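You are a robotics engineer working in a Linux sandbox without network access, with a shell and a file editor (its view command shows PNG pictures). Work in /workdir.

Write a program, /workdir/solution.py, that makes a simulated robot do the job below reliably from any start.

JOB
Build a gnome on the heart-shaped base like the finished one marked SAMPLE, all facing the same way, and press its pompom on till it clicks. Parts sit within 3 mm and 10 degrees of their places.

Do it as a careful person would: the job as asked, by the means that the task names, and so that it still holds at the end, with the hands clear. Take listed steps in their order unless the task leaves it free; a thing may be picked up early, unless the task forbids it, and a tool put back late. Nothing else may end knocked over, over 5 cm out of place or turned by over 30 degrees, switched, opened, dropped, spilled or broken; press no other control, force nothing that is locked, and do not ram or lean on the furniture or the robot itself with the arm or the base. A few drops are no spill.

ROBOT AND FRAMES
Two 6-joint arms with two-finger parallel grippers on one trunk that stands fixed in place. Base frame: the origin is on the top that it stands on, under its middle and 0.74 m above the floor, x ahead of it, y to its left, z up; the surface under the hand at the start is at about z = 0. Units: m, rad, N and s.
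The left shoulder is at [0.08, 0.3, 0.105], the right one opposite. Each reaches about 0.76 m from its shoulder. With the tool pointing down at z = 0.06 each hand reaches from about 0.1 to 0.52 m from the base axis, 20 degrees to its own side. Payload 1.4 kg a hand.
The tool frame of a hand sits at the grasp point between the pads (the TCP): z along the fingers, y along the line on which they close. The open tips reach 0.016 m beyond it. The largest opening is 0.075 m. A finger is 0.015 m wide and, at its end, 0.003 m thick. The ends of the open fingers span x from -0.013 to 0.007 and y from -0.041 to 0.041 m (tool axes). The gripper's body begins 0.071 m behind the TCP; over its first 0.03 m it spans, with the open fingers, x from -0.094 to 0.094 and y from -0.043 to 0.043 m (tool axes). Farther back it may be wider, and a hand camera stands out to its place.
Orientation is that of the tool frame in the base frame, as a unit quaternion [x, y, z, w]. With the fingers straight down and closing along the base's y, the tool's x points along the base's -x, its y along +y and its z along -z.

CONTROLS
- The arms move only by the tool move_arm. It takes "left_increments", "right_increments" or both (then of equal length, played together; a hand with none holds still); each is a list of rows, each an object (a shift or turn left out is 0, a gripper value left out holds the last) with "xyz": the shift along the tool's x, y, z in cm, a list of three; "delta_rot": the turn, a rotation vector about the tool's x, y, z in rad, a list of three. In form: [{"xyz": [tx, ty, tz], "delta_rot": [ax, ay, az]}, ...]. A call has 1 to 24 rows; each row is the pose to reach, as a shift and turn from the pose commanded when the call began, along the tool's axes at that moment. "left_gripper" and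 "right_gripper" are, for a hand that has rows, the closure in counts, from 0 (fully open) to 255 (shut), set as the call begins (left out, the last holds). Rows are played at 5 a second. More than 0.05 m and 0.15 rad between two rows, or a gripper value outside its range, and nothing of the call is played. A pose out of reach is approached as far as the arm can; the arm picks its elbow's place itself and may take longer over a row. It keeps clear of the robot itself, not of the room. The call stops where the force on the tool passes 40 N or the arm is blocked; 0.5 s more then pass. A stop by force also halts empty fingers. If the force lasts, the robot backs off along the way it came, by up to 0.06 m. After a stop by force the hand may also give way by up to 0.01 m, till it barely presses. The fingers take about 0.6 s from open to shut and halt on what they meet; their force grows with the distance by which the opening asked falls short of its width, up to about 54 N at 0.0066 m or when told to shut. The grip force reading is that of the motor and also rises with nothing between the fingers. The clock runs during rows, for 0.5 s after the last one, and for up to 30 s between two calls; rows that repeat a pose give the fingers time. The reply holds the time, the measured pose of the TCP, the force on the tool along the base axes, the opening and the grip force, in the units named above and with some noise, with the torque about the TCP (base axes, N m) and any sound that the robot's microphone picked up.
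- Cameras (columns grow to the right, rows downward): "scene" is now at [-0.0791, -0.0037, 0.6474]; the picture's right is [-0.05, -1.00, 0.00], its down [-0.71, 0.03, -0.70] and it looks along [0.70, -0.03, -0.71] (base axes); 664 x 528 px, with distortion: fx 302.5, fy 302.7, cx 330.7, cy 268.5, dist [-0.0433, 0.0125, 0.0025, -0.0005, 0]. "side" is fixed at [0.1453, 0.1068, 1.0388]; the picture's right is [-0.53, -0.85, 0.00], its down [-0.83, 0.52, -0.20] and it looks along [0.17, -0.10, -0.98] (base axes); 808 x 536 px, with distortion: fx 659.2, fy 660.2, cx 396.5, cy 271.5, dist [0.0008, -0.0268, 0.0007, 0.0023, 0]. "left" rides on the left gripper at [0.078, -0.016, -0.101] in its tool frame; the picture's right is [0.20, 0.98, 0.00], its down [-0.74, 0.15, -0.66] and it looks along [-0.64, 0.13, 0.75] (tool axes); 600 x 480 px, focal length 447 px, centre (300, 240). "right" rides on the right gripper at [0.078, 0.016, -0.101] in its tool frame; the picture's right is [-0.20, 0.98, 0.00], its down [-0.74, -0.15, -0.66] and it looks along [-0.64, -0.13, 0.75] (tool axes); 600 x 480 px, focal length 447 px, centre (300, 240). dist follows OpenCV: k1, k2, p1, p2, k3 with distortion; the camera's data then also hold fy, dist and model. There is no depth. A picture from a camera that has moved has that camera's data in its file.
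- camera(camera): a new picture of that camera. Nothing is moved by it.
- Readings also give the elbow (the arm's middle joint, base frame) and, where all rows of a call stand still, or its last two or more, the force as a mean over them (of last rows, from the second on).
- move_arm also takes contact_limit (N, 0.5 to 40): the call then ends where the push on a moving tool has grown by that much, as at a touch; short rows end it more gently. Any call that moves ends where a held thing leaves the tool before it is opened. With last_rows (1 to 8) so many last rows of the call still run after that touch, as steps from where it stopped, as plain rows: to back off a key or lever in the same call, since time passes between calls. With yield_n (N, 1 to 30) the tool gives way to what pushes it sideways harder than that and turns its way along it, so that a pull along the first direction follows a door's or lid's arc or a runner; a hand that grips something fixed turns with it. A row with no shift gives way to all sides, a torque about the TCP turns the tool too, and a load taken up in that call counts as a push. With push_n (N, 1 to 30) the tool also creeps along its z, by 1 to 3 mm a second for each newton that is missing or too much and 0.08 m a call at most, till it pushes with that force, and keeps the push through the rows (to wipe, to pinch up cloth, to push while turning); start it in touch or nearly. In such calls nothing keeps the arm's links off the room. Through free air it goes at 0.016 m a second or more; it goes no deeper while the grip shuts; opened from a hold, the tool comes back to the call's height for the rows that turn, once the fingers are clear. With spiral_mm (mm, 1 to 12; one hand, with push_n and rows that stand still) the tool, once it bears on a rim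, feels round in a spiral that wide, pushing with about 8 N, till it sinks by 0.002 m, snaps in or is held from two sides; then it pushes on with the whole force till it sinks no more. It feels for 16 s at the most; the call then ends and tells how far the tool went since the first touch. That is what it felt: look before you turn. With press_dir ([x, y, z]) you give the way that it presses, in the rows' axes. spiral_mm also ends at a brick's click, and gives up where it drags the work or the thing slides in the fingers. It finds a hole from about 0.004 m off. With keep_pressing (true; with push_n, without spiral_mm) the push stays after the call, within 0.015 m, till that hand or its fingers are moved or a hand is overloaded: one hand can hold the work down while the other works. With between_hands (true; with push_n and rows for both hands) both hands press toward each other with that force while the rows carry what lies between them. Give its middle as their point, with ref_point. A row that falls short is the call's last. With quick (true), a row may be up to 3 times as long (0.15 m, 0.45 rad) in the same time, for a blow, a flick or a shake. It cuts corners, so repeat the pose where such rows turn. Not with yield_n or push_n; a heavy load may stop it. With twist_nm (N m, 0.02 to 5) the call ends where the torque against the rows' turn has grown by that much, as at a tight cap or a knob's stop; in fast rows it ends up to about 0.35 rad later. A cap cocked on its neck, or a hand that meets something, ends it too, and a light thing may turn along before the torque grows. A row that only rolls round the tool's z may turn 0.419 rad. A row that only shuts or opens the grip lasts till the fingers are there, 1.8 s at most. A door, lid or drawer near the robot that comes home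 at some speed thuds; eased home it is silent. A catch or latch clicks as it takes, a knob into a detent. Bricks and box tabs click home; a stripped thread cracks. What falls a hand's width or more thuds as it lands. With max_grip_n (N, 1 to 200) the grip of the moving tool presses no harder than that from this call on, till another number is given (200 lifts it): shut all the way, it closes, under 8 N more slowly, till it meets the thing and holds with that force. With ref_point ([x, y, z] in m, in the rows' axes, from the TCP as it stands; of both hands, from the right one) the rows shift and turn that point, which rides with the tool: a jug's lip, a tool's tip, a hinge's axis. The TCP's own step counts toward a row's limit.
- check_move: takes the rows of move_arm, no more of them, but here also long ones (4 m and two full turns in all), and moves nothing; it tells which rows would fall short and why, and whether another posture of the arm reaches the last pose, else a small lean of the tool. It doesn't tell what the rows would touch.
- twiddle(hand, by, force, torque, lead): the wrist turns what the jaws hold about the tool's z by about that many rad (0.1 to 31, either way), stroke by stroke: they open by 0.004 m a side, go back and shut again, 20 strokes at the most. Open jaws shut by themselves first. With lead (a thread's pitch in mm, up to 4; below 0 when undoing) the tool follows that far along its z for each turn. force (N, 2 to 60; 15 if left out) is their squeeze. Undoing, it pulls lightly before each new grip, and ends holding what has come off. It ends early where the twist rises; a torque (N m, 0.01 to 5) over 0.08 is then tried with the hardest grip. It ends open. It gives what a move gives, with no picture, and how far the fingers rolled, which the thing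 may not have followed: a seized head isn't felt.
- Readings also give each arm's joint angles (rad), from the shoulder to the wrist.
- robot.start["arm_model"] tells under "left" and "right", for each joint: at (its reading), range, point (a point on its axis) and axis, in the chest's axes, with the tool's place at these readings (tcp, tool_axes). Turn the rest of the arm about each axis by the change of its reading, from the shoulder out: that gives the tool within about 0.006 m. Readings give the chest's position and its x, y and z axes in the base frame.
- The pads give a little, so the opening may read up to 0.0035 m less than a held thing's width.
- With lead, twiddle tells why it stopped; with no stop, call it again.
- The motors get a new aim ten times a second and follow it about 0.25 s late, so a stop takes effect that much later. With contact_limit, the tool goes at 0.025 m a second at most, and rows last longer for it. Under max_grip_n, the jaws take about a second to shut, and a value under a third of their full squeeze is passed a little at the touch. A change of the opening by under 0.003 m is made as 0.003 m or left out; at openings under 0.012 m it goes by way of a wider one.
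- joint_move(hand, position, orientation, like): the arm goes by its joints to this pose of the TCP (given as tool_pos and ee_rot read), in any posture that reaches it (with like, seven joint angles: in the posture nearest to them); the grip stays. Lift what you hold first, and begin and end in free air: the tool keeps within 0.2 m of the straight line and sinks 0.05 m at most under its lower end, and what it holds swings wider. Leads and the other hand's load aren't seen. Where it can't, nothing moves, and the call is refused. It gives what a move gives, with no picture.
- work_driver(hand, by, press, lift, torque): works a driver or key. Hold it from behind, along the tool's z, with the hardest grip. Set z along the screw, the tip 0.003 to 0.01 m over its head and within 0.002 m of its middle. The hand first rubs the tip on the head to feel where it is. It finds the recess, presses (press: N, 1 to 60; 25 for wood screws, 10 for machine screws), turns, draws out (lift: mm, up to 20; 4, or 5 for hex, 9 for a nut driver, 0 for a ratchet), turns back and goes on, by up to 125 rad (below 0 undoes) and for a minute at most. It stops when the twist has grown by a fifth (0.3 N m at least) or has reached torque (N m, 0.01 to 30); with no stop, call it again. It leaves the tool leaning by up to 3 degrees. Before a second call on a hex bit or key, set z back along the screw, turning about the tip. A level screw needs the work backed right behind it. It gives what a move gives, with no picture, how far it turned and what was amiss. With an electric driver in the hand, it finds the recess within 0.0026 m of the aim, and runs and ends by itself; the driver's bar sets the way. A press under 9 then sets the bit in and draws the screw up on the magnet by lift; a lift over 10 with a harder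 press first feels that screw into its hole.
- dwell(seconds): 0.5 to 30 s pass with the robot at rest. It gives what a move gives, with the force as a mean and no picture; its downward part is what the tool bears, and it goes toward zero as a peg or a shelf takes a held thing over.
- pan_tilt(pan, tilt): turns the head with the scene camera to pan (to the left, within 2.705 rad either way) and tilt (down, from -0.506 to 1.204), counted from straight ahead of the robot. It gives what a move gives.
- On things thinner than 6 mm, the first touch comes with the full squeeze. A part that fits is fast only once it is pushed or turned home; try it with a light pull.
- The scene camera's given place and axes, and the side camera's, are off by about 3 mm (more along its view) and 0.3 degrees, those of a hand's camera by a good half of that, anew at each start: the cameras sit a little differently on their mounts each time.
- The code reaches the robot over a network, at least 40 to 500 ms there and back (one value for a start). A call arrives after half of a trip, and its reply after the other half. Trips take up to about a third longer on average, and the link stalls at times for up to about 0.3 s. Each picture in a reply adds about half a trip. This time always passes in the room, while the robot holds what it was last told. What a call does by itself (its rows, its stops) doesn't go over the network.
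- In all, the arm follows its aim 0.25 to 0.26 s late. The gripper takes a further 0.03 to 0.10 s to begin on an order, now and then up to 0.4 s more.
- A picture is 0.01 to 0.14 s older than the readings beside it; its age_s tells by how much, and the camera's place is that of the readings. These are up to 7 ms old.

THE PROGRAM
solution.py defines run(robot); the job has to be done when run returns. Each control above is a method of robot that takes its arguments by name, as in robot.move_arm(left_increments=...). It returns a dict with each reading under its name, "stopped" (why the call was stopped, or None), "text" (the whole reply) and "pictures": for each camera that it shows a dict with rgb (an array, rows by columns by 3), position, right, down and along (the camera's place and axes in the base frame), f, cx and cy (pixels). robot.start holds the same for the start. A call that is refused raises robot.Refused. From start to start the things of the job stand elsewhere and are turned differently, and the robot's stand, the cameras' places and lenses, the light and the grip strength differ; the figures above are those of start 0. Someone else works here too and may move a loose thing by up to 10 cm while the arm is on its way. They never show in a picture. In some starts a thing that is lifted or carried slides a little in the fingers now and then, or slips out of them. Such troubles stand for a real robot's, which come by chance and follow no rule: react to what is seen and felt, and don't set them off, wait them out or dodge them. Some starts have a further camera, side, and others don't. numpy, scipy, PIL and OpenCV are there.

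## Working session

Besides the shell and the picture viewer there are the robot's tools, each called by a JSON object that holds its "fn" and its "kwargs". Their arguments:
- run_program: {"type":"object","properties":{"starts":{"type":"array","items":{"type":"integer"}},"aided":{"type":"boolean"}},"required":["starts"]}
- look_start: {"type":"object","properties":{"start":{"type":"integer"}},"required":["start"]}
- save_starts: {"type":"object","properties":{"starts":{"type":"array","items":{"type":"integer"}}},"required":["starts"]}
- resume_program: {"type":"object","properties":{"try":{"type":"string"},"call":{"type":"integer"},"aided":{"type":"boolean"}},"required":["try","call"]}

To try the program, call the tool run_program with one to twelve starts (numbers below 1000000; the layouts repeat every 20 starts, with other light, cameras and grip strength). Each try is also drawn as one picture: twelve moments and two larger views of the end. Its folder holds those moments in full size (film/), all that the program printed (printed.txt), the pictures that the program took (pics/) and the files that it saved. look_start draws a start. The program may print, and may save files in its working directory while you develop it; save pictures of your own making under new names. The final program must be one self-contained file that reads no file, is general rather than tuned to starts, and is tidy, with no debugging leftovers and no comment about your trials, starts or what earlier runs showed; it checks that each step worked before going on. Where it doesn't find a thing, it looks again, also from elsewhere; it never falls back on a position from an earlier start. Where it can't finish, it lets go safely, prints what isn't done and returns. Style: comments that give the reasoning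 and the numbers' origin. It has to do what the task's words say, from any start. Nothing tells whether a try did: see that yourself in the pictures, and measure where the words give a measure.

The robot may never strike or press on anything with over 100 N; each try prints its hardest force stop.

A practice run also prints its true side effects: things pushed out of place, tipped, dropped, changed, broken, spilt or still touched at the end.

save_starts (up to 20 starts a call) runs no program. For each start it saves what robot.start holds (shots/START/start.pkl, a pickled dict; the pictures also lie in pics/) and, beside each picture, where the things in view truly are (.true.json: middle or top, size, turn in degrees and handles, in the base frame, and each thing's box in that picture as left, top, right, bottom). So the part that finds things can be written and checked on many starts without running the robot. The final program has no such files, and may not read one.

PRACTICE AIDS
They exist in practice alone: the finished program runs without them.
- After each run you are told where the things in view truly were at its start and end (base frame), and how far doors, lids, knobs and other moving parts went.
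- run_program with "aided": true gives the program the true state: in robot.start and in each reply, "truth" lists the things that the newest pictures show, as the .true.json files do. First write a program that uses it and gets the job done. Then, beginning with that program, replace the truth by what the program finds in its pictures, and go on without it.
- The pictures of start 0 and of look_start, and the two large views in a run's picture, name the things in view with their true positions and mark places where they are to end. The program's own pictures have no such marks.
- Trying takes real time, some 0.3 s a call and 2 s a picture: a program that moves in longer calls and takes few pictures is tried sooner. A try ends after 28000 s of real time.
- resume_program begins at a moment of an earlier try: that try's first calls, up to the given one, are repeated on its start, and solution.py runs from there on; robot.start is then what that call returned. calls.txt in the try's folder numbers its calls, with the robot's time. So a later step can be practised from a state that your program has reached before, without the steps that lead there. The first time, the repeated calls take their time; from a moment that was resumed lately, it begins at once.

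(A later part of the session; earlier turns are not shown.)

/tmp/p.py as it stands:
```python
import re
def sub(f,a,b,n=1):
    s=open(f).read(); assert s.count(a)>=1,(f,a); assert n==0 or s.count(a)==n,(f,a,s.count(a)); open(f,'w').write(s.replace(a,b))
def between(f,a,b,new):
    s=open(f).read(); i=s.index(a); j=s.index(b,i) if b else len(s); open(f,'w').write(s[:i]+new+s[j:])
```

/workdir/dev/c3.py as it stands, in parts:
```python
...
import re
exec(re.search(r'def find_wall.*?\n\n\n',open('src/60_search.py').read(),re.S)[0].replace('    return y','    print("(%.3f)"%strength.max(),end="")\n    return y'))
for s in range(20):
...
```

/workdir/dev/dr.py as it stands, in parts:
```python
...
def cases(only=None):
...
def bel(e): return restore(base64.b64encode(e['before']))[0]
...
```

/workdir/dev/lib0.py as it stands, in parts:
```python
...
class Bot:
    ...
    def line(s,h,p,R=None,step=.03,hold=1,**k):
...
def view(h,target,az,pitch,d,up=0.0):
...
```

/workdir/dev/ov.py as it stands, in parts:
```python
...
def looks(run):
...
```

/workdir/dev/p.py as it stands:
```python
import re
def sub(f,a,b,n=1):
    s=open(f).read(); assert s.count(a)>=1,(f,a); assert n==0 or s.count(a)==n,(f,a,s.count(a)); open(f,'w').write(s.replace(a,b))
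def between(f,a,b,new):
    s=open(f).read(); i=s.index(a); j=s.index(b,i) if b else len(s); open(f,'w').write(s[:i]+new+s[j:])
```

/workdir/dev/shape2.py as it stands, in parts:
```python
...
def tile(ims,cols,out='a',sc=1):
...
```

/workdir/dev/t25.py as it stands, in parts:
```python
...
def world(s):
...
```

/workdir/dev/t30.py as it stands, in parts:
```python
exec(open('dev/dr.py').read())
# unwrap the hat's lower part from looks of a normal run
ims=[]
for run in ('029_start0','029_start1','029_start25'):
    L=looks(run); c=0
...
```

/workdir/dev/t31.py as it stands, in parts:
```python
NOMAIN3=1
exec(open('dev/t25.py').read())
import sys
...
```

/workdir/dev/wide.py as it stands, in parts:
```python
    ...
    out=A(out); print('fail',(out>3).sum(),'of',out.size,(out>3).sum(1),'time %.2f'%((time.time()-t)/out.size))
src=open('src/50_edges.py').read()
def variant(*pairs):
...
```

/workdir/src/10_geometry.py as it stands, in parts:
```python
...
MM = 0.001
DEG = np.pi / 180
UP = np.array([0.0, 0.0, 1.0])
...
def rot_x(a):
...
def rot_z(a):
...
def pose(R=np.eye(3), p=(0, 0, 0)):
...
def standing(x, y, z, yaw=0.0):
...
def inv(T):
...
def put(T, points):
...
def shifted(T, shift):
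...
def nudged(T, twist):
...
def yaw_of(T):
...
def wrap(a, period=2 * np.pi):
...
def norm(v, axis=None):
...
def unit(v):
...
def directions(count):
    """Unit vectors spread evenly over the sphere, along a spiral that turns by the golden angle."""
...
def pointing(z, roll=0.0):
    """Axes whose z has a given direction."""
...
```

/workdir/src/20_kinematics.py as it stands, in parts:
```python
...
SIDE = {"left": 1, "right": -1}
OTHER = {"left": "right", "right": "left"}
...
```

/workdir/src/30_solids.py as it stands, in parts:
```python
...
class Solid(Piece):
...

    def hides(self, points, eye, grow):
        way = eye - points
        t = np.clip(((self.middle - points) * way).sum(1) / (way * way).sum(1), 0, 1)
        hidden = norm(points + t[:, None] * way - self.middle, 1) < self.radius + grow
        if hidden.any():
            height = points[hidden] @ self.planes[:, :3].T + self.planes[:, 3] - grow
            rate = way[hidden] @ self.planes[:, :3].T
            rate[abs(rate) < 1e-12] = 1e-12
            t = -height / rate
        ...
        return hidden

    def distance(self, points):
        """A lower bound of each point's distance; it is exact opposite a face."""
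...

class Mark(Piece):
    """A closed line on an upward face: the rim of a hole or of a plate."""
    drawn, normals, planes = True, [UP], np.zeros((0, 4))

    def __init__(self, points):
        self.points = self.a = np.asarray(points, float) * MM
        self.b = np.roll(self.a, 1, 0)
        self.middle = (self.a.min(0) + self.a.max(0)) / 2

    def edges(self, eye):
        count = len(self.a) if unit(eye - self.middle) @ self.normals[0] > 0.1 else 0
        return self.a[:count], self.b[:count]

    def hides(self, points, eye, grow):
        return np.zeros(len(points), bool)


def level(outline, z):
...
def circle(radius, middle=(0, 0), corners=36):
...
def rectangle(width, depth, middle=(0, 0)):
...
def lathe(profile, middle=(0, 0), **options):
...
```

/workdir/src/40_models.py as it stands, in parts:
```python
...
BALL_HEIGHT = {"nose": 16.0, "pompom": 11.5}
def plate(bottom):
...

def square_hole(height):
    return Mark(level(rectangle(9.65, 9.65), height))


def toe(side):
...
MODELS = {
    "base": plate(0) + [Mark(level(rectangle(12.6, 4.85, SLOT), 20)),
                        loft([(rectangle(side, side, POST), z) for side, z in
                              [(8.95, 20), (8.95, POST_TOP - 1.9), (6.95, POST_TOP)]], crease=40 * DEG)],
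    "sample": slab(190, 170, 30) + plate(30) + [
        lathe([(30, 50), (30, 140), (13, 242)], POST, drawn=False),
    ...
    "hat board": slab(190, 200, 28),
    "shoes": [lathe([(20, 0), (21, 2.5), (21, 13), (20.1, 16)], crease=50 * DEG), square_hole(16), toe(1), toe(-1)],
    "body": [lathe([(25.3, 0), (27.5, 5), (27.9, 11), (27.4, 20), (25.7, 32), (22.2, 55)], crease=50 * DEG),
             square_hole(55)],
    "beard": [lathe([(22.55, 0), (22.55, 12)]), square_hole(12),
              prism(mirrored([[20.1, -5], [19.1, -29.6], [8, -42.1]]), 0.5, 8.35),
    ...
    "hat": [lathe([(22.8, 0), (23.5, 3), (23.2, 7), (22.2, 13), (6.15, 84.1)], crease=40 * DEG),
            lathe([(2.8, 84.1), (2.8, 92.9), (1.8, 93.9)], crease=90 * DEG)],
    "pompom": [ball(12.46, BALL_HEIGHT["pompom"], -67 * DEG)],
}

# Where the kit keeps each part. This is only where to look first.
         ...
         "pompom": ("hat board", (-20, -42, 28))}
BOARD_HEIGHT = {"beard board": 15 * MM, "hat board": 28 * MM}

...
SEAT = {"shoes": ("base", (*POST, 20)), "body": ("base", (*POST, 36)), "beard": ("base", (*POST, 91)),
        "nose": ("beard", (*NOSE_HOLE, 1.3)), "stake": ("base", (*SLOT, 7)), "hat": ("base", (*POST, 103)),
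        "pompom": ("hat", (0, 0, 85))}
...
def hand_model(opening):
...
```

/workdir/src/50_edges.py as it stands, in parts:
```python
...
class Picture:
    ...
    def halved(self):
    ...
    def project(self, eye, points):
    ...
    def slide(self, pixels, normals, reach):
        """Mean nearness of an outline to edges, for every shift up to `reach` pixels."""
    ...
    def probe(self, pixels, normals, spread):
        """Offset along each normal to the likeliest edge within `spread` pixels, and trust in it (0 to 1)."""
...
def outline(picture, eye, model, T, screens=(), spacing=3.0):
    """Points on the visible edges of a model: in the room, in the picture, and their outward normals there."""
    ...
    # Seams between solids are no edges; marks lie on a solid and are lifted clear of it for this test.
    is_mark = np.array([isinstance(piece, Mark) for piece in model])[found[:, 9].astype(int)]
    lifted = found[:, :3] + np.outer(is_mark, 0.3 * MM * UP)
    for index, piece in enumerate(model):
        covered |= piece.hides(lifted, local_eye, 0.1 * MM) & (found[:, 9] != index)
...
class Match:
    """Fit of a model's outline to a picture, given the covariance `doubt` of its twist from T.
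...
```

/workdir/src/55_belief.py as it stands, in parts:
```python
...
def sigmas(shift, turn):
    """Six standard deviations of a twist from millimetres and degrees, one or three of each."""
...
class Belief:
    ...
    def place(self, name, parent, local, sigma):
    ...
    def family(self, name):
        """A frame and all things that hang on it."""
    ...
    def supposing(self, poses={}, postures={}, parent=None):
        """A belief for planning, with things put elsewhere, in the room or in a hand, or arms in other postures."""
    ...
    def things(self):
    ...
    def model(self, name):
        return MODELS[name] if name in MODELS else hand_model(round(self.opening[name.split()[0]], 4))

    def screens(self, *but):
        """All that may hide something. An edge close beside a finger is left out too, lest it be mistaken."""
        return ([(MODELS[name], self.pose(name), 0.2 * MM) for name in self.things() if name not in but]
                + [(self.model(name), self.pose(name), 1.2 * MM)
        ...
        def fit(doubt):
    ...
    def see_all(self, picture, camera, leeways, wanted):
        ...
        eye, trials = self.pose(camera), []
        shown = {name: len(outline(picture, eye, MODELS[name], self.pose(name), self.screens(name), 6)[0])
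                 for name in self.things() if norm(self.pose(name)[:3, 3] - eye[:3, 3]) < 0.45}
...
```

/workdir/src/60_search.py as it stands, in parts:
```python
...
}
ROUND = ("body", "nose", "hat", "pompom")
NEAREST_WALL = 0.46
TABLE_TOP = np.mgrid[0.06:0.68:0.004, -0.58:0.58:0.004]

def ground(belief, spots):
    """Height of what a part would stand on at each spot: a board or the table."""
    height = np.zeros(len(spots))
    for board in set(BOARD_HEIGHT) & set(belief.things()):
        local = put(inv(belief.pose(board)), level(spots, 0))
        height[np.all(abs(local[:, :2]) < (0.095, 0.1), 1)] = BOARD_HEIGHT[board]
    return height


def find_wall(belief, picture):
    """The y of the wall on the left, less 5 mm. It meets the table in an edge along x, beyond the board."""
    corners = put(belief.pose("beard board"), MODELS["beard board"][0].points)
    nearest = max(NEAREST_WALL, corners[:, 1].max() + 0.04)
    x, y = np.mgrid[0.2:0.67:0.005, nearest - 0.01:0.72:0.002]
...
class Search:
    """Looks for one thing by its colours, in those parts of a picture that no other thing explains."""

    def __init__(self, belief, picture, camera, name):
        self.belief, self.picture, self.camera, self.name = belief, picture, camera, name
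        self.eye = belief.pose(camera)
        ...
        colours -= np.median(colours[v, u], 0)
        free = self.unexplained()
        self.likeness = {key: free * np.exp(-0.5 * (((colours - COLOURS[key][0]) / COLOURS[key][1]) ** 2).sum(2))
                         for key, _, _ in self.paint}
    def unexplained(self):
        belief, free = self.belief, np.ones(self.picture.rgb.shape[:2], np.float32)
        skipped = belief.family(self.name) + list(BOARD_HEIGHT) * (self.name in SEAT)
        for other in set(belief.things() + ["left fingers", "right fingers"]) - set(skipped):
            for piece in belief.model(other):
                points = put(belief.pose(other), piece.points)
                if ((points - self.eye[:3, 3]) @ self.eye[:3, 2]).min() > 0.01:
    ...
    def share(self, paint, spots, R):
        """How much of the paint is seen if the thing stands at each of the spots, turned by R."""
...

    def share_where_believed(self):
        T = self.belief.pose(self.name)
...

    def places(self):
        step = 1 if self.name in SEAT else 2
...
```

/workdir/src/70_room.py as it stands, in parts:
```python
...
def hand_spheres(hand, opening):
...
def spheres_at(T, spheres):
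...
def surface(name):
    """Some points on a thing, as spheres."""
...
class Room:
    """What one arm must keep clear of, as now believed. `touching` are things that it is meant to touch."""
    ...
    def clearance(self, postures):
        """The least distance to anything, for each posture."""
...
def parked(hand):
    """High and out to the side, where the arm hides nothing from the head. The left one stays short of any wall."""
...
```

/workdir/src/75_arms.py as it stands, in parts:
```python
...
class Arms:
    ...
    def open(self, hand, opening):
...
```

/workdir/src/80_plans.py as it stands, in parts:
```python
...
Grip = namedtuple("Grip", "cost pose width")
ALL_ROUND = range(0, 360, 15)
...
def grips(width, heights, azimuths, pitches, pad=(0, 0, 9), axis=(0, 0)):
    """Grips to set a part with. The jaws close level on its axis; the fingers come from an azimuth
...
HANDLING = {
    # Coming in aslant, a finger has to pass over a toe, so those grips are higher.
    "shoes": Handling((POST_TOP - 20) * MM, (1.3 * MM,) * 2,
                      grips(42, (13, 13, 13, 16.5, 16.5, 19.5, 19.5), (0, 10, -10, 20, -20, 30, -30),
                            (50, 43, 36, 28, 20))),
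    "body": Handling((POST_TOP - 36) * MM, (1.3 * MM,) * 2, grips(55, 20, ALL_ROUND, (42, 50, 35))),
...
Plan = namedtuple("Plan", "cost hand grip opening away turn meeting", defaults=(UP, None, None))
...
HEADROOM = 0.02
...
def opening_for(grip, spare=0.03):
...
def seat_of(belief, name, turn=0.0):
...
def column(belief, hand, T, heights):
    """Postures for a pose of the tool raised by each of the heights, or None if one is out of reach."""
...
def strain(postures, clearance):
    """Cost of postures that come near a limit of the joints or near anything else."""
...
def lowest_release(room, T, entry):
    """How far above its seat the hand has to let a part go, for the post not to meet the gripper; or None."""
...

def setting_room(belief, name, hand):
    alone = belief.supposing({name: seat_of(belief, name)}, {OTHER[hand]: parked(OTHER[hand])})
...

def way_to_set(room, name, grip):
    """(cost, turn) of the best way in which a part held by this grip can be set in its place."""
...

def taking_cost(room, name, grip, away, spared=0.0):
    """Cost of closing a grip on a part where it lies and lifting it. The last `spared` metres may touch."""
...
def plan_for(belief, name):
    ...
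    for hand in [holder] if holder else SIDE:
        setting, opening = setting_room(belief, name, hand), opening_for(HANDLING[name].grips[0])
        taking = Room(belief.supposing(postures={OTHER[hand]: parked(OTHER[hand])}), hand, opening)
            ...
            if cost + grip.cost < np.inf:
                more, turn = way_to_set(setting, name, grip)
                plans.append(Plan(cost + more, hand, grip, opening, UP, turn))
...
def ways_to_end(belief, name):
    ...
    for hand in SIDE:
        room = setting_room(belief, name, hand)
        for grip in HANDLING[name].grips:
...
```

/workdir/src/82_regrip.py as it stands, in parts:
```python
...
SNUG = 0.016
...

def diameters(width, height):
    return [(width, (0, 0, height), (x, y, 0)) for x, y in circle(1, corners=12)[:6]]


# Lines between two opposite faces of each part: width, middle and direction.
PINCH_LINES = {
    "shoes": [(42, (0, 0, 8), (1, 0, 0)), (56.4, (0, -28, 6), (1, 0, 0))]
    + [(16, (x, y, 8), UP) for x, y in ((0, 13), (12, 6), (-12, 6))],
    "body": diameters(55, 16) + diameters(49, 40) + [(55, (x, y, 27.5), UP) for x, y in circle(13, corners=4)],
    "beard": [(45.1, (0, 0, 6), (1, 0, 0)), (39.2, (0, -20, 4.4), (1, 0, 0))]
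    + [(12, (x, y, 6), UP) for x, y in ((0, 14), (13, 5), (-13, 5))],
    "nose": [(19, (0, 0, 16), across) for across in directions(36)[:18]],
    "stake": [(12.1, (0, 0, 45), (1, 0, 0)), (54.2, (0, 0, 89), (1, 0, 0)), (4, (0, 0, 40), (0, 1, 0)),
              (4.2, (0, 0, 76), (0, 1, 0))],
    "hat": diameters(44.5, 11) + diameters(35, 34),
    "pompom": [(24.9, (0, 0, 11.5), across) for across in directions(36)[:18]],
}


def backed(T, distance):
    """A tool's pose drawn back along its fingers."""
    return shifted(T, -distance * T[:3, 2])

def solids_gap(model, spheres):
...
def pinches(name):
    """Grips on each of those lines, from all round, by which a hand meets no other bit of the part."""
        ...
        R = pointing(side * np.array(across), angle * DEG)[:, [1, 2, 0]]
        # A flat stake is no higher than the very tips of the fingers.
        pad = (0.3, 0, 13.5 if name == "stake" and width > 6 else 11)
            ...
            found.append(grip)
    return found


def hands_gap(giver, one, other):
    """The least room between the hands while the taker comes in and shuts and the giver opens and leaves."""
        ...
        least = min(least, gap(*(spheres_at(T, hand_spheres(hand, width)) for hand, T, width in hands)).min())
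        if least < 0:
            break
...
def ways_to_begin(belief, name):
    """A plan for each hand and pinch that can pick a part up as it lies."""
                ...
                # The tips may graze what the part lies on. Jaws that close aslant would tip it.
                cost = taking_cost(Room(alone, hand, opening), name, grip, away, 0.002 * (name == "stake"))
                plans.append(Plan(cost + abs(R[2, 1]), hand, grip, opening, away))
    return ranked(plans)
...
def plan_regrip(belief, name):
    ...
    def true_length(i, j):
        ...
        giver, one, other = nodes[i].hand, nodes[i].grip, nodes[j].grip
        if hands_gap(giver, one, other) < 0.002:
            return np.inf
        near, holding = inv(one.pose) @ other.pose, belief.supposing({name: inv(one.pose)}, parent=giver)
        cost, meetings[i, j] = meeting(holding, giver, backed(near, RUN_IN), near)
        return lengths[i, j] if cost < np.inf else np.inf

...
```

```bash
cd /workdir; python - <<'E'
exec(open('dev/p.py').read())
between('src/82_regrip.py','def diameters','def backed','''def diameters(width, height):
    return [(width, (0, 0, height), (x, y, 0)) for x, y in circle(1, corners=12)[:6]]


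# Lines between two opposite faces of each part: width, middle and direction.
PINCH_LINES = {
    "shoes": [(42, (0, 0, 8), (1, 0, 0)), (56.4, (0, -28, 6), (1, 0, 0))]
    + [(16, (x, y, 8), UP) for x, y in ((0, 13), (12, 6), (-12, 6))],
    "body": diameters(55, 16) + diameters(49, 40) + [(55, (x, y, 27.5), UP) for x, y in circle(13, corners=4)],
    "beard": [(45.1, (0, 0, 6), (1, 0, 0)), (39.2, (0, -20, 4.4), (1, 0, 0))]
    + [(12, (x, y, 6), UP) for x, y in ((0, 14), (13, 5), (-13, 5))],
    "nose": [(19, (0, 0, 16), across) for across in directions(36)[:18]] + diameters(4.9, 3),
    "stake": [(12.1, (0, 0, 45), (1, 0, 0)), (54.2, (0, 0, 89), (1, 0, 0)), (4, (0, 0, 40), (0, 1, 0)),
              (4.2, (0, 0, 76), (0, 1, 0))],
    "hat": diameters(44.5, 11) + diameters(35, 34),
    "pompom": [(24.9, (0, 0, 11.5), across) for across in directions(36)[:18]],
}
# Where that line meets the pads. The nose's peg and the edges of a flat stake get only the tips or their corners.
PINCH_PAD, TIP_PADS = (0.3, 0, 12), [(0.3, 0, 13.5), (3.5, 0, 13.5), (-3.5, 0, 13.5)]


''')
between('src/82_regrip.py','        # A flat stake is no','    return found\n\n\ndef hands_gap','''        for pad in TIP_PADS if width < 15 and name in ("nose", "stake") or name == "stake" else [PINCH_PAD]:
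            grip = Grip(0.0, pose(R, (middle - R @ pad) * MM), width * MM)
            stages = product(SIDE, ((0, grip.width + 0.003), (0.015, opening_for(grip, SNUG))))
            if all(solids_gap(MODELS[name], spheres_at(backed(grip.pose, back), hand_spheres(hand, opening))) > 0
                   for hand, (back, opening) in stages):
                found.append(grip)
''')
sub('src/82_regrip.py','TIP_PADS if width < 15 and name in ("nose", "stake") or name == "stake" else','TIP_PADS if name == "stake" or width < 6 else')
sub('src/82_regrip.py','0.002 * (name == "stake"))','0.0025 if name in ("nose", "stake") else 0)')
sub('src/82_regrip.py','if least < 0:','if least < MM:')
sub('src/82_regrip.py','''        if hands_gap(giver, one, other) < 0.002:
            return np.inf''','''        room = hands_gap(giver, one, other)
        if room < MM:
            return np.inf''')
sub('src/82_regrip.py','return lengths[i, j] if cost < np.inf else np.inf','return lengths[i, j] + max(0, 3 - room / MM) if cost < np.inf else np.inf')
between('src/80_plans.py','def setting_room','def taking_cost','''class Setting:
    """The ways in which one hand can set a part in its place."""

    def __init__(self, belief, name, hand):
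        alone = belief.supposing({name: seat_of(belief, name)}, {OTHER[hand]: parked(OTHER[hand])})
        self.room, self.name, self.costs = Room(alone, hand, HANDLING[name].grips[0].width + 0.002, [name]), name, {}

    def cost(self, T):
        room, entry = self.room, HANDLING[self.name].entry
        # The hand comes from the gnome's front half, so that it doesn't hide the nose's hole behind the post.
        if self.name == "nose" and T[:3, 2] @ seat_of(room.belief, "nose")[:3, 1] < 0.2:
            return np.inf
        postures = column(room.belief, room.hand, T, (entry / 2, entry + HEADROOM))
        drop = lowest_release(room, T, entry) if postures else None
        return np.inf if drop is None else drop / 0.025 + strain(postures, room.clearance(postures).min())

    def best(self, grip):
        """Cost and turn of the part for a grip."""
        belief, name, ways = self.room.belief, self.name, []
        # Body and hat look alike all round. They keep the front that the kit gave them, unless a fall has lost it.
        turns = ALL_ROUND if name in BALL_HEIGHT else ALL_ROUND[::6] if name in set(ROUND) & belief.fallen else [0]
        for turn in np.array(turns) * DEG:
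            T = seat_of(belief, name, turn) @ grip.pose
            key = tuple(T.round(5).flat)
            if key not in self.costs:
                self.costs[key] = self.cost(T)
            ways.append((grip.cost + self.costs[key], turn))
        return min(ways)


''')
sub('src/80_plans.py','setting, opening = setting_room(belief, name, hand),','setting, opening = Setting(belief, name, hand),')
sub('src/80_plans.py','way_to_set(setting, name, grip)','setting.best(grip)')
sub('src/80_plans.py','room = setting_room(belief, name, hand)','setting = Setting(belief, name, hand)')
sub('src/80_plans.py','way_to_set(room, name, grip)','setting.best(grip)')
E
(timeout 280 python dev/t31.py 1 8 > /tmp/o1.txt &  timeout 280 python dev/t31.py 2 13 > /tmp/o2.txt; wait); cut -c1-80 /tmp/o1.txt /tmp/o2.txt | grep "nose\|beard 180\|stake\|pompom\|NONE"
cat > dev/t33.py <<'E'
exec(open('dev/dr.py').read())
ims=[]
for run in ('029_start0','029_start1','029_start25'):
    best=[]
    for n,e in looks(run).items():
        if e['cam']=='scene' or 'stake' not in e['poses']: continue
        T=e['poses']['stake']; d=put(inv(T),e['eye'][:3,3])-[0,0,.085]; best.append((-d[1]/norm(d)**2,n,e))
    e=max(best,key=lambda b:b[:2])[2]; v=pic(e); z,x=np.mgrid[105:62:-.125,-28:28:.125]
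    P=put(e['poses']['stake'],np.dstack([x,0*x-2.1,z])*MM); im=cv2.remap(v.rgb,np.float32(v.project(e['eye'],P)),None,cv2.INTER_CUBIC)[...,::-1].copy()
    for k in range(-20,21,10): cv2.line(im,((k+28)*8,0),((k+28)*8,8),(0,255,255)); cv2.line(im,(0,(105-85-k)*8),(8,(105-85-k)*8),(0,255,255))
    ims.append(im)
tile(ims,3)
E
python dev/t33.py
```

```text
shoes 187 0.2s; body 532 0.3s; beard 120 0.1s; nose 774 1.3s; stake 410 0.2s; ha
8 beard 180 [ 365. -154.]  NONE 0s [0, 0]
8 nose 107 [449.  45.]  l5 r19(4.0) SET 5s [2, 2]
8 stake 90 [220.  57.]  l12 r54(27.6) SET 1s [2, 2]
8 stake -90 [390. -96.]  r54 l12(31.6) r54(34.0) SET 1s [5, 5]
8 pompom 100 [ 452. -123.]  r25 l25(3.2) SET 6s [46, 4]
8 pompom 160 [ 261. -167.]  r25 l25(2.7) SET 7s [50, 8]
shoes 187 0.2s; body 532 0.3s; beard 120 0.1s; nose 774 1.3s; stake 410 0.3s; ha
13 beard 180 [465.  -1.]  NONE 0s [0, 0]
13 nose 107 [346. 159.]  l5 r19(4.0) SET 5s [7, 2]
13 stake 90 [440.  30.]  r54 l12(28.8) r54(31.2) SET 1s [15, 5]
13 stake -90 [295. 171.]  l12 r54(27.3) SET 1s [2, 2]
13 pompom 100 [514. -22.]  r25 l25(2.0) SET 6s [161, 6]
13 pompom 160 [216. -44.]  l25 r25(3.5) SET 6s [20, 2]
```

View /workdir/v/a.png

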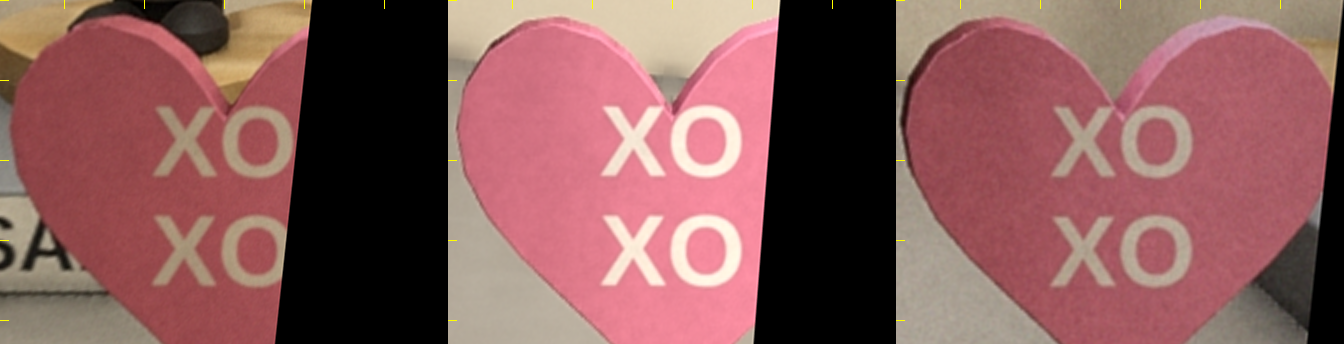

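```bash
cd /workdir; cat > dev/t34.py <<'E'
NOMAIN3=1
exec(open('dev/t25.py').read())
B,st=world(13); B.wall=.55
for yaw in (0,1,2,3,4,5):
    C=B.supposing({'beard':pose(rot_z(yaw)@rot_x(np.pi),(.42,.1,.012))}); print(yaw,[(p.hand[0],round(p.cost,1)) for p in ways_to_begin(C,'beard')[:4]])
print(sorted({(round(g.width*1000),round(np.arccos(g.pose[2,2])/DEG)) for g in pinches('beard') if g.width>.02}))
P=put(pose(rot_x(np.pi)),surface('beard')[:,:3]); print(P[:,2].min())
E
python dev/t34.py
```

```text
0 [('l', np.float64(0.7)), ('l', np.float64(0.9)), ('l', np.float64(1.4))]
1 [('l', np.float64(0.8)), ('l', np.float64(1.0))]
2 [('l', np.float64(0.8)), ('r', np.float64(0.8))]
3 [('l', np.float64(0.8)), ('l', np.float64(0.8))]
4 [('l', np.float64(1.0))]
5 [('l', np.float64(0.8))]
[(39, 18), (39, 36), (39, 162), (39, 180), (45, 0), (45, 18), (45, 36), (45, 54), (45, 72), (45, 90), (45, 108), (45, 126), (45, 144), (45, 162), (45, 180)]
-0.012000000000000004
```

```bash
cd /workdir; python - <<'E'
exec(open('dev/p.py').read())
sub('src/82_regrip.py','''for pad in TIP_PADS if name == "stake" or width < 6 else [PINCH_PAD]:
            grip = Grip(0.0,''','''for cost, pad in PINCH_PADS[:1 if name in ROUND and width > 6 else None]:
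            grip = Grip(cost,''')
sub('src/82_regrip.py','''# Where that line meets the pads. The nose's peg and the edges of a flat stake get only the tips or their corners.
PINCH_PAD, TIP_PADS = (0.3, 0, 12), [(0.3, 0, 13.5), (3.5, 0, 13.5), (-3.5, 0, 13.5)]''','''# Where such a line meets the pads, with a cost: flat parts and the nose's peg may get only a corner of the tips.
PINCH_PADS = [(0, (0.3, 0, 12)), (0.2, (0.3, 0, 13.5)), (0.4, (3.5, 0, 13.5)), (0.4, (-3.5, 0, 13.5))]''')
sub('src/82_regrip.py','Plan(cost + abs(R[2, 1]), hand','Plan(cost + grip.cost / 2 + abs(R[2, 1]), hand')
# marks
between('src/30_solids.py','class Mark','    def hides(self, points, eye, grow):\n        return np.zeros','''class Mark(Piece):
    """A closed line on a face: the rim of a hole or of a plate. It shows up to a least cosine of the slant."""
    drawn, planes = True, np.zeros((0, 4))

    def __init__(self, points, facing=UP, least=0.1):
        self.points = self.a = np.asarray(points, float) * MM
        self.b, self.normals, self.least = np.roll(self.a, 1, 0), [np.array(facing, float)], least
        self.middle = (self.a.min(0) + self.a.max(0)) / 2

    def edges(self, eye):
        count = len(self.a) if unit(eye - self.middle) @ self.normals[0] > self.least else 0
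        return self.a[:count], self.b[:count]

''')
sub('src/50_edges.py','''    is_mark = np.array([isinstance(piece, Mark) for piece in model])[found[:, 9].astype(int)]
    lifted = found[:, :3] + np.outer(is_mark, 0.3 * MM * UP)
''','''    lifts = np.array([piece.normals[0] if isinstance(piece, Mark) else np.zeros(3) for piece in model])
    lifted = found[:, :3] + 0.3 * MM * lifts[found[:, 9].astype(int)]
''')
M='src/40_models.py'
sub(M,'''def square_hole(height):
    return Mark(level(rectangle(9.65, 9.65), height))
''','''def square_hole(height):
    """The mouths of a part's hole for the post, underneath and on top."""
    return [Mark(level(rectangle(9.65, 9.65), 0), -UP, 0.3), Mark(level(rectangle(9.65, 9.65), height))]
''')
sub(M,'square_hole(16),','*square_hole(16),'); sub(M,'square_hole(55)]','*square_hole(55)]'); sub(M,'square_hole(12),','*square_hole(12),')
sub(M,'''(1.8, 93.9)], crease=90 * DEG)],''','''(1.8, 93.9)], crease=90 * DEG), square_hole(0)[0]],''')
sub(M,'''-67 * DEG)],
}
''','''-67 * DEG), Mark(level(circle(3.0, corners=16), 0), -UP, 0.4)],
    # Stands in for a fallen part until it is known how that lies.
    "stray": [lathe([(45, 0), (45, 95)], drawn=False)],
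}

# Some parts have the same outline after a spin. Only a hole, a peg or the O's of the stake's lettering tell.
PLAIN = {name: MODELS[name][:count] for name, count in dict(body=1, nose=1, stake=3, hat=2, pompom=1).items()}
TELLS = {name: MODELS[name][len(plain):] for name, plain in PLAIN.items()}
TELLS["stake"] = [Mark([(x, -2.1, z) for x, z in circle(4.4, (4.25, height), 16)], (0, -1, 0), 0.3)
                  for height in (73.6, 87.3)]
SPINS = {"stake": [pose(), standing(0, 0, 0, np.pi)],
         **dict.fromkeys(("body", "hat"), [standing(0, 0, 0, a * DEG) for a in range(-42, 46, 3)]),
         **{name: [pose(pointing(z), height * MM * (UP - z)) for z in directions(900)]
            for name, height in BALL_HEIGHT.items()}}
''')
S='src/60_search.py'
between(S,'def ground','def find_wall','''def ground(belief, spots):
    """Height of what a part would lie on at each spot: the table, or the flat top of a board, plate or plinth."""
    height = np.zeros(len(spots))
    for name in set(belief.things()) - {*SEAT, "stray"}:
        local = put(inv(belief.pose(name)), level(spots, 0))[:, :2]
        for piece in MODELS[name]:
            top = piece.points[:, 2].max()
            if not piece.drawn and top < 0.06:
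                height = np.maximum(height, top * (piece.distance(level(local, top - MM)) < 0))
    return height


''')
sub(S,'''    def __init__(self, belief, picture, camera, name):
        self.belief,''','''    def __init__(self, belief, picture, camera, name, before=None):
        """`before` are the colours of an earlier picture from the same place: what is unchanged is passed over."""
        self.belief,''')
sub(S,'''        free = self.unexplained()
''','''        self.colours, free = colours, self.unexplained()
        if before is not None:
            free *= (norm((colours - before) / (0.06, 0.06, 0.2), 2) ** 2).clip(0.1, 1)
''')
sub(S,'''        skipped = belief.family(self.name) + list(BOARD_HEIGHT) * (self.name in SEAT)
        for other in set(belief.things() + ["left fingers", "right fingers"]) - set(skipped):
            for piece in belief.model(other):
''','''        for other in set(belief.things() + ["left fingers", "right fingers"]) - set(belief.family(self.name)):
            for piece in belief.model(other):
                # A part may lie on a board or on the base's plate.
                if self.name in SEAT and other in ("base", *BOARDS) and piece.points[:, 2].max() < 0.03:
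                    continue
''')
sub(M,'''BOARD_HEIGHT = {"beard board": 15 * MM, "hat board": 28 * MM}''','''BOARDS = ("beard board", "hat board")''')
between(S,'    def share_where_believed','    def places','''    def blobs(self, poses):
        """The few likeliest places of a part's core, however it lies: anywhere low, or as in one of the poses."""
        core, radius = CORES[self.name]
        spots = TABLE_TOP.reshape(2, -1).T
        spots = np.vstack([level(spots, 0) + np.outer(ground(self.belief, spots) + 0.012, UP),
                           *(put(T, [core]) for T in poses)])
        disc = level(circle(radius, corners=8), 0)
        paint = [(self.name, 1, np.vstack([disc, 0.4 * disc])), (self.name, -0.7, 3.5 * disc)]
        scores = self.share(paint, spots, self.eye[:3, :3])
        pixels, found = self.picture.project(self.eye, spots), []
        while len(found) < 3 and scores.max() > 0.08:
            found.append((scores.max(), spots[scores.argmax()]))
            scores[norm(pixels - pixels[scores.argmax()], 1) < 0.06 * self.picture.f] = 0
        return found

''')
sub(S,'ROUND = (','''# The middle of what has a part's colour, and a radius in millimetres that has it from any side.
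CORES = {name: (np.array(core) * MM, radius) for name, core, radius in (
    ("shoes", (0, -12, 8), 15), ("body", (0, 0, 26), 18), ("beard", (0, -14, 0), 14), ("nose", (0, 0, 16), 5),
    ("stake", (0, 0, 85), 13), ("hat", (0, 0, 28), 15), ("pompom", (0, 0, 11.5), 7))}
ROUND = (''')
B='src/55_belief.py'
sub(B,'''        return MODELS[name] if name in MODELS else hand_model(round(self.opening[name.split()[0]], 4))''','''        if name in MODELS:
            return (PLAIN if name in self.spins else MODELS)[name]
        return hand_model(round(self.opening[name.split()[0]], 4))''')
sub(B,'[(MODELS[name], self.pose(name), 0.2 * MM)','[(self.model(name), self.pose(name), 0.2 * MM)')
sub(B,'len(outline(picture, eye, MODELS[name], self.pose(name)','len(outline(picture, eye, self.model(name), self.pose(name)')
E
cat > src/65_fallen.py <<'E'
# ---------------------------------------------------------------- fallen parts

View = namedtuple("View", "picture eye screens")


def ways_to_lie(name):
    """Turns of a part to try: on each of its hull's larger faces, and leaning any way."""
    if name in ROUND:
        return [pointing(z) for z in ([UP] if name in BALL_HEIGHT else [UP, -UP, *directions(400)])]
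    hull = ConvexHull(surface(name)[:, :3])
    ups = -hull.equations[:, :3]
    a, b, c = hull.points[hull.simplices].transpose(1, 0, 2)
    areas, faces = (ups @ ups.T > np.cos(4 * DEG)) @ norm(np.cross(b - a, c - a), 1), []
    for up in ups[np.argsort(-areas)]:
        if len(faces) < 10 and all(up @ other < np.cos(12 * DEG) for other in faces):
            faces.append(up)
    return [rot_z(yaw * DEG) @ pointing(up).T
            for ups, step in ((faces, 8), (directions(100), 18)) for up in ups for yaw in range(0, 360, step)]


def rough_fit(model, T, views):
    """The best score of a model's outline in all views at once, within 16 mm on the level, and the pose for it."""
    shifts = level(np.mgrid[-16:17, -16:17].reshape(2, -1).T * MM, 0)
    total, count = np.zeros(len(shifts)), 10
    for picture, eye, screens in views:
        points, pixels, normals, _ = outline(picture.halved, eye, model, T)
        if len(points):
            moved = picture.halved.project(eye, points.mean(0) + shifts)
            u, v = np.round(moved - moved[len(shifts) // 2]).astype(int).clip(-28, 28).T + 28
            total, count = total + picture.halved.slide(pixels, normals, 28)[v, u] * len(points), count + len(points)
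    return total.max() / count, shifted(T, shifts[total.argmax()])


def fine_fit(model, T, views):
    """Fit a model to one view after another, twice over. Gives the quality and the pose as each view has it."""
    for sigma in (sigmas(2.5, 7), sigmas(1.2, 3)):
        doubt, fits = np.diag(sigma ** 2), []
        for picture, eye, screens in views:
            # Each view is placed only as well as its arm is known.
            doubt = doubt + np.diag(sigmas(0.8, 0.3) ** 2)
            match = Match(picture, eye, model, T, doubt, screens)
            if match.count >= 12:
                T, doubt = nudged(T, match.twist), doubt @ np.linalg.inv(np.eye(6) + 0.1 * match.information @ doubt)
            fits.append((match.quality - 0.003 * match.surprise, match.count, T))
    return sum(quality * count for quality, count, _ in fits) / (10 + sum(fit[1] for fit in fits)), [T for *_, T in fits]


def how_it_lies(belief, name, origin, spot, views, poses):
    """The best fine fit of a part whose core is on the line of sight from `origin` through `spot`.

    It may be in one of the given poses, or lie any way with its lowest point on something flat.
    """
    model, points, ray = PLAIN.get(name, MODELS[name]), surface(name)[:, :3], (spot - origin) / (spot - origin)[2]
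    # The model's origin goes to its core, so that a turn in the fits doesn't shift it.
    core = pose(p=CORES[name][0])
    model, points = [piece.moved(inv(core)) for piece in model], points - core[:3, 3]
    if name in BALL_HEIGHT:
        points = model[0].points
    rough = []
    for height in np.unique(ground(belief, spot[:2] + np.vstack([circle(r, corners=12) for r in (0.015, 0.04)]))):
        for R in ways_to_lie(name):
            rough.append(rough_fit(model, pose(R, spot + ray * (height - (points @ R[2]).min() - spot[2])), views))
    starts = []
    for _, T in sorted(rough, key=lambda fit: -fit[0]):
        axes = [2] if name in ROUND else [0, 2]
        if len(starts) < 14 and all(abs(T - U)[:3, axes].max() > 0.25 or norm((T - U)[:3, 3]) > 0.012 for U in starts):
            starts.append(T)
    starts += [T @ core for T in poses if norm((T @ core)[:2, 3] - spot[:2]) < 0.1]
    quality, fits = max((fine_fit(model, T, views) for T in starts), key=lambda fit: fit[0])
    return quality, [T @ inv(core) for T in fits]


def tell_points(name, T, view):
    """Pixels and normals of what a view would show of a part's hole, peg or lettering."""
    screens = [*view.screens, (PLAIN[name], T, -0.3 * MM)]
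    return outline(view.picture, view.eye, TELLS[name], T, screens, 1.5)[1:3]


def spin_evidence(name, T, view):
    """For each spin of a part, the edges found where they should then be, less those missed."""
    evidence = []
    for spin in SPINS[name]:
        pixels, normals = tell_points(name, T @ spin, view)
        evidence.append((view.picture.probe(pixels, normals, 1.2)[1] - 0.3).sum() if len(pixels) else 0)
    return np.array(evidence)


def likeliest_spin(name, evidence):
    """The best spin, and by how much it beats all that are unlike it."""
    spins = np.array(SPINS[name])
    best = spins[evidence.argmax()]
    if name in BALL_HEIGHT:
        unlike = spins[:, :3, 2] @ best[:3, 2] < np.cos(25 * DEG)
    else:
        period = 2 * np.pi if name == "stake" else np.pi / 2
        unlike = np.array([abs(wrap(yaw_of(spin) - yaw_of(best), period)) > 14 * DEG for spin in spins])
    return best, evidence.max() - evidence[unlike].max()


E
cat > dev/t35.py <<'E'
exec(open('dev/dr.py').read())
for k in cases():
    e=k['es'][0]; b=bel(e); B=b.belief; n=k['name']; first=next(iter(looks(k['run']).values()))
    ref=Search(B,pic(first),'scene camera',n).colours
    F=Search(B,pic(e),'scene camera',n,ref).blobs([]); v=pic(e); eye=B.pose('scene camera')
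    print(k['run'][9:],n,k['tilt'],' '.join('%.2f/%.0fpx'%(s,norm(v.project(eye,p)-v.project(eye,k['c']))) for s,p in F),end=' | ')
E
python dev/t35.py
```

```text
2 shoes 180 0.77/5px 0.39/189px 0.31/204px | 2 body 98 0.51/8px 0.09/14px 0.09/29px | 2 beard 62 0.69/10px 0.15/9px 0.12/106px | 2 nose 107 0.80/2px 0.21/77px 0.16/104px | 2 stake 90 0.28/16px | 2 hat 103 0.39/15px 0.27/5px | 2 pompom 100 0.60/3px 0.41/73px 0.18/82px | 10 shoes 0 0.87/7px 0.50/11px 0.45/197px | 10 body 180 0.17/7px 0.11/14px | 12 shoes 180 0.90/2px 0.42/17px 0.39/344px | 12 body 0 0.34/3px | 12 beard 0 0.12/39px | 12 stake 63 0.50/9px | 12 hat 0 0.76/9px 0.22/10px 0.09/36px | 12 pompom 34 0.77/1px 0.32/105px 0.10/110px | 16 shoes 180 0.71/8px 0.36/12px 0.34/235px | 16 body 98 0.65/7px 0.11/13px 0.09/70px | 16 beard 39 0.85/6px 0.09/37px 0.09/46px | 16 stake 82 0.39/12px | 16 hat 103 0.63/11px 0.34/10px | 16 pompom 63 0.70/3px 0.27/89px 0.10/196px | 3 shoes 0 0.77/4px 0.39/127px 0.38/107px | 3 body 98 0.47/8px 0.25/12px 0.23/21px | 3 beard 62 0.69/9px 0.11/19px 0.10/25px | 3 nose 0 0.21/160px 0.20/3px 0.12/180px | 3 stake 82 0.24/17px | 3 hat 0 0.74/9px 0.17/11px 0.08/57px | 3 pompom 0 0.66/1px 0.31/45px 0.17/40px | 5 shoes 0 0.85/1px 0.37/144px 0.35/400px | 5 body 0 0.72/5px | 5 beard 180 0.75/9px 0.15/17px | 5 nose 143 0.80/2px 0.30/82px 0.18/77px | 5 stake 57 0.63/14px | 5 hat 83 0.61/2px 0.33/35px | 5 pompom 0 0.79/1px 0.14/81px 0.13/80px | 7 shoes 0 0.80/5px 0.47/202px 0.42/379px | 7 body 98 0.70/11px 0.21/17px 0.19/16px | 7 beard 166 0.82/5px | 7 nose 107 0.79/4px 0.24/173px 0.17/192px | 7 stake 0 0.25/5px | 7 hat 103 0.44/8px 0.41/21px | 7 pompom 145 0.43/132px 0.18/141px 0.09/187px | 
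```

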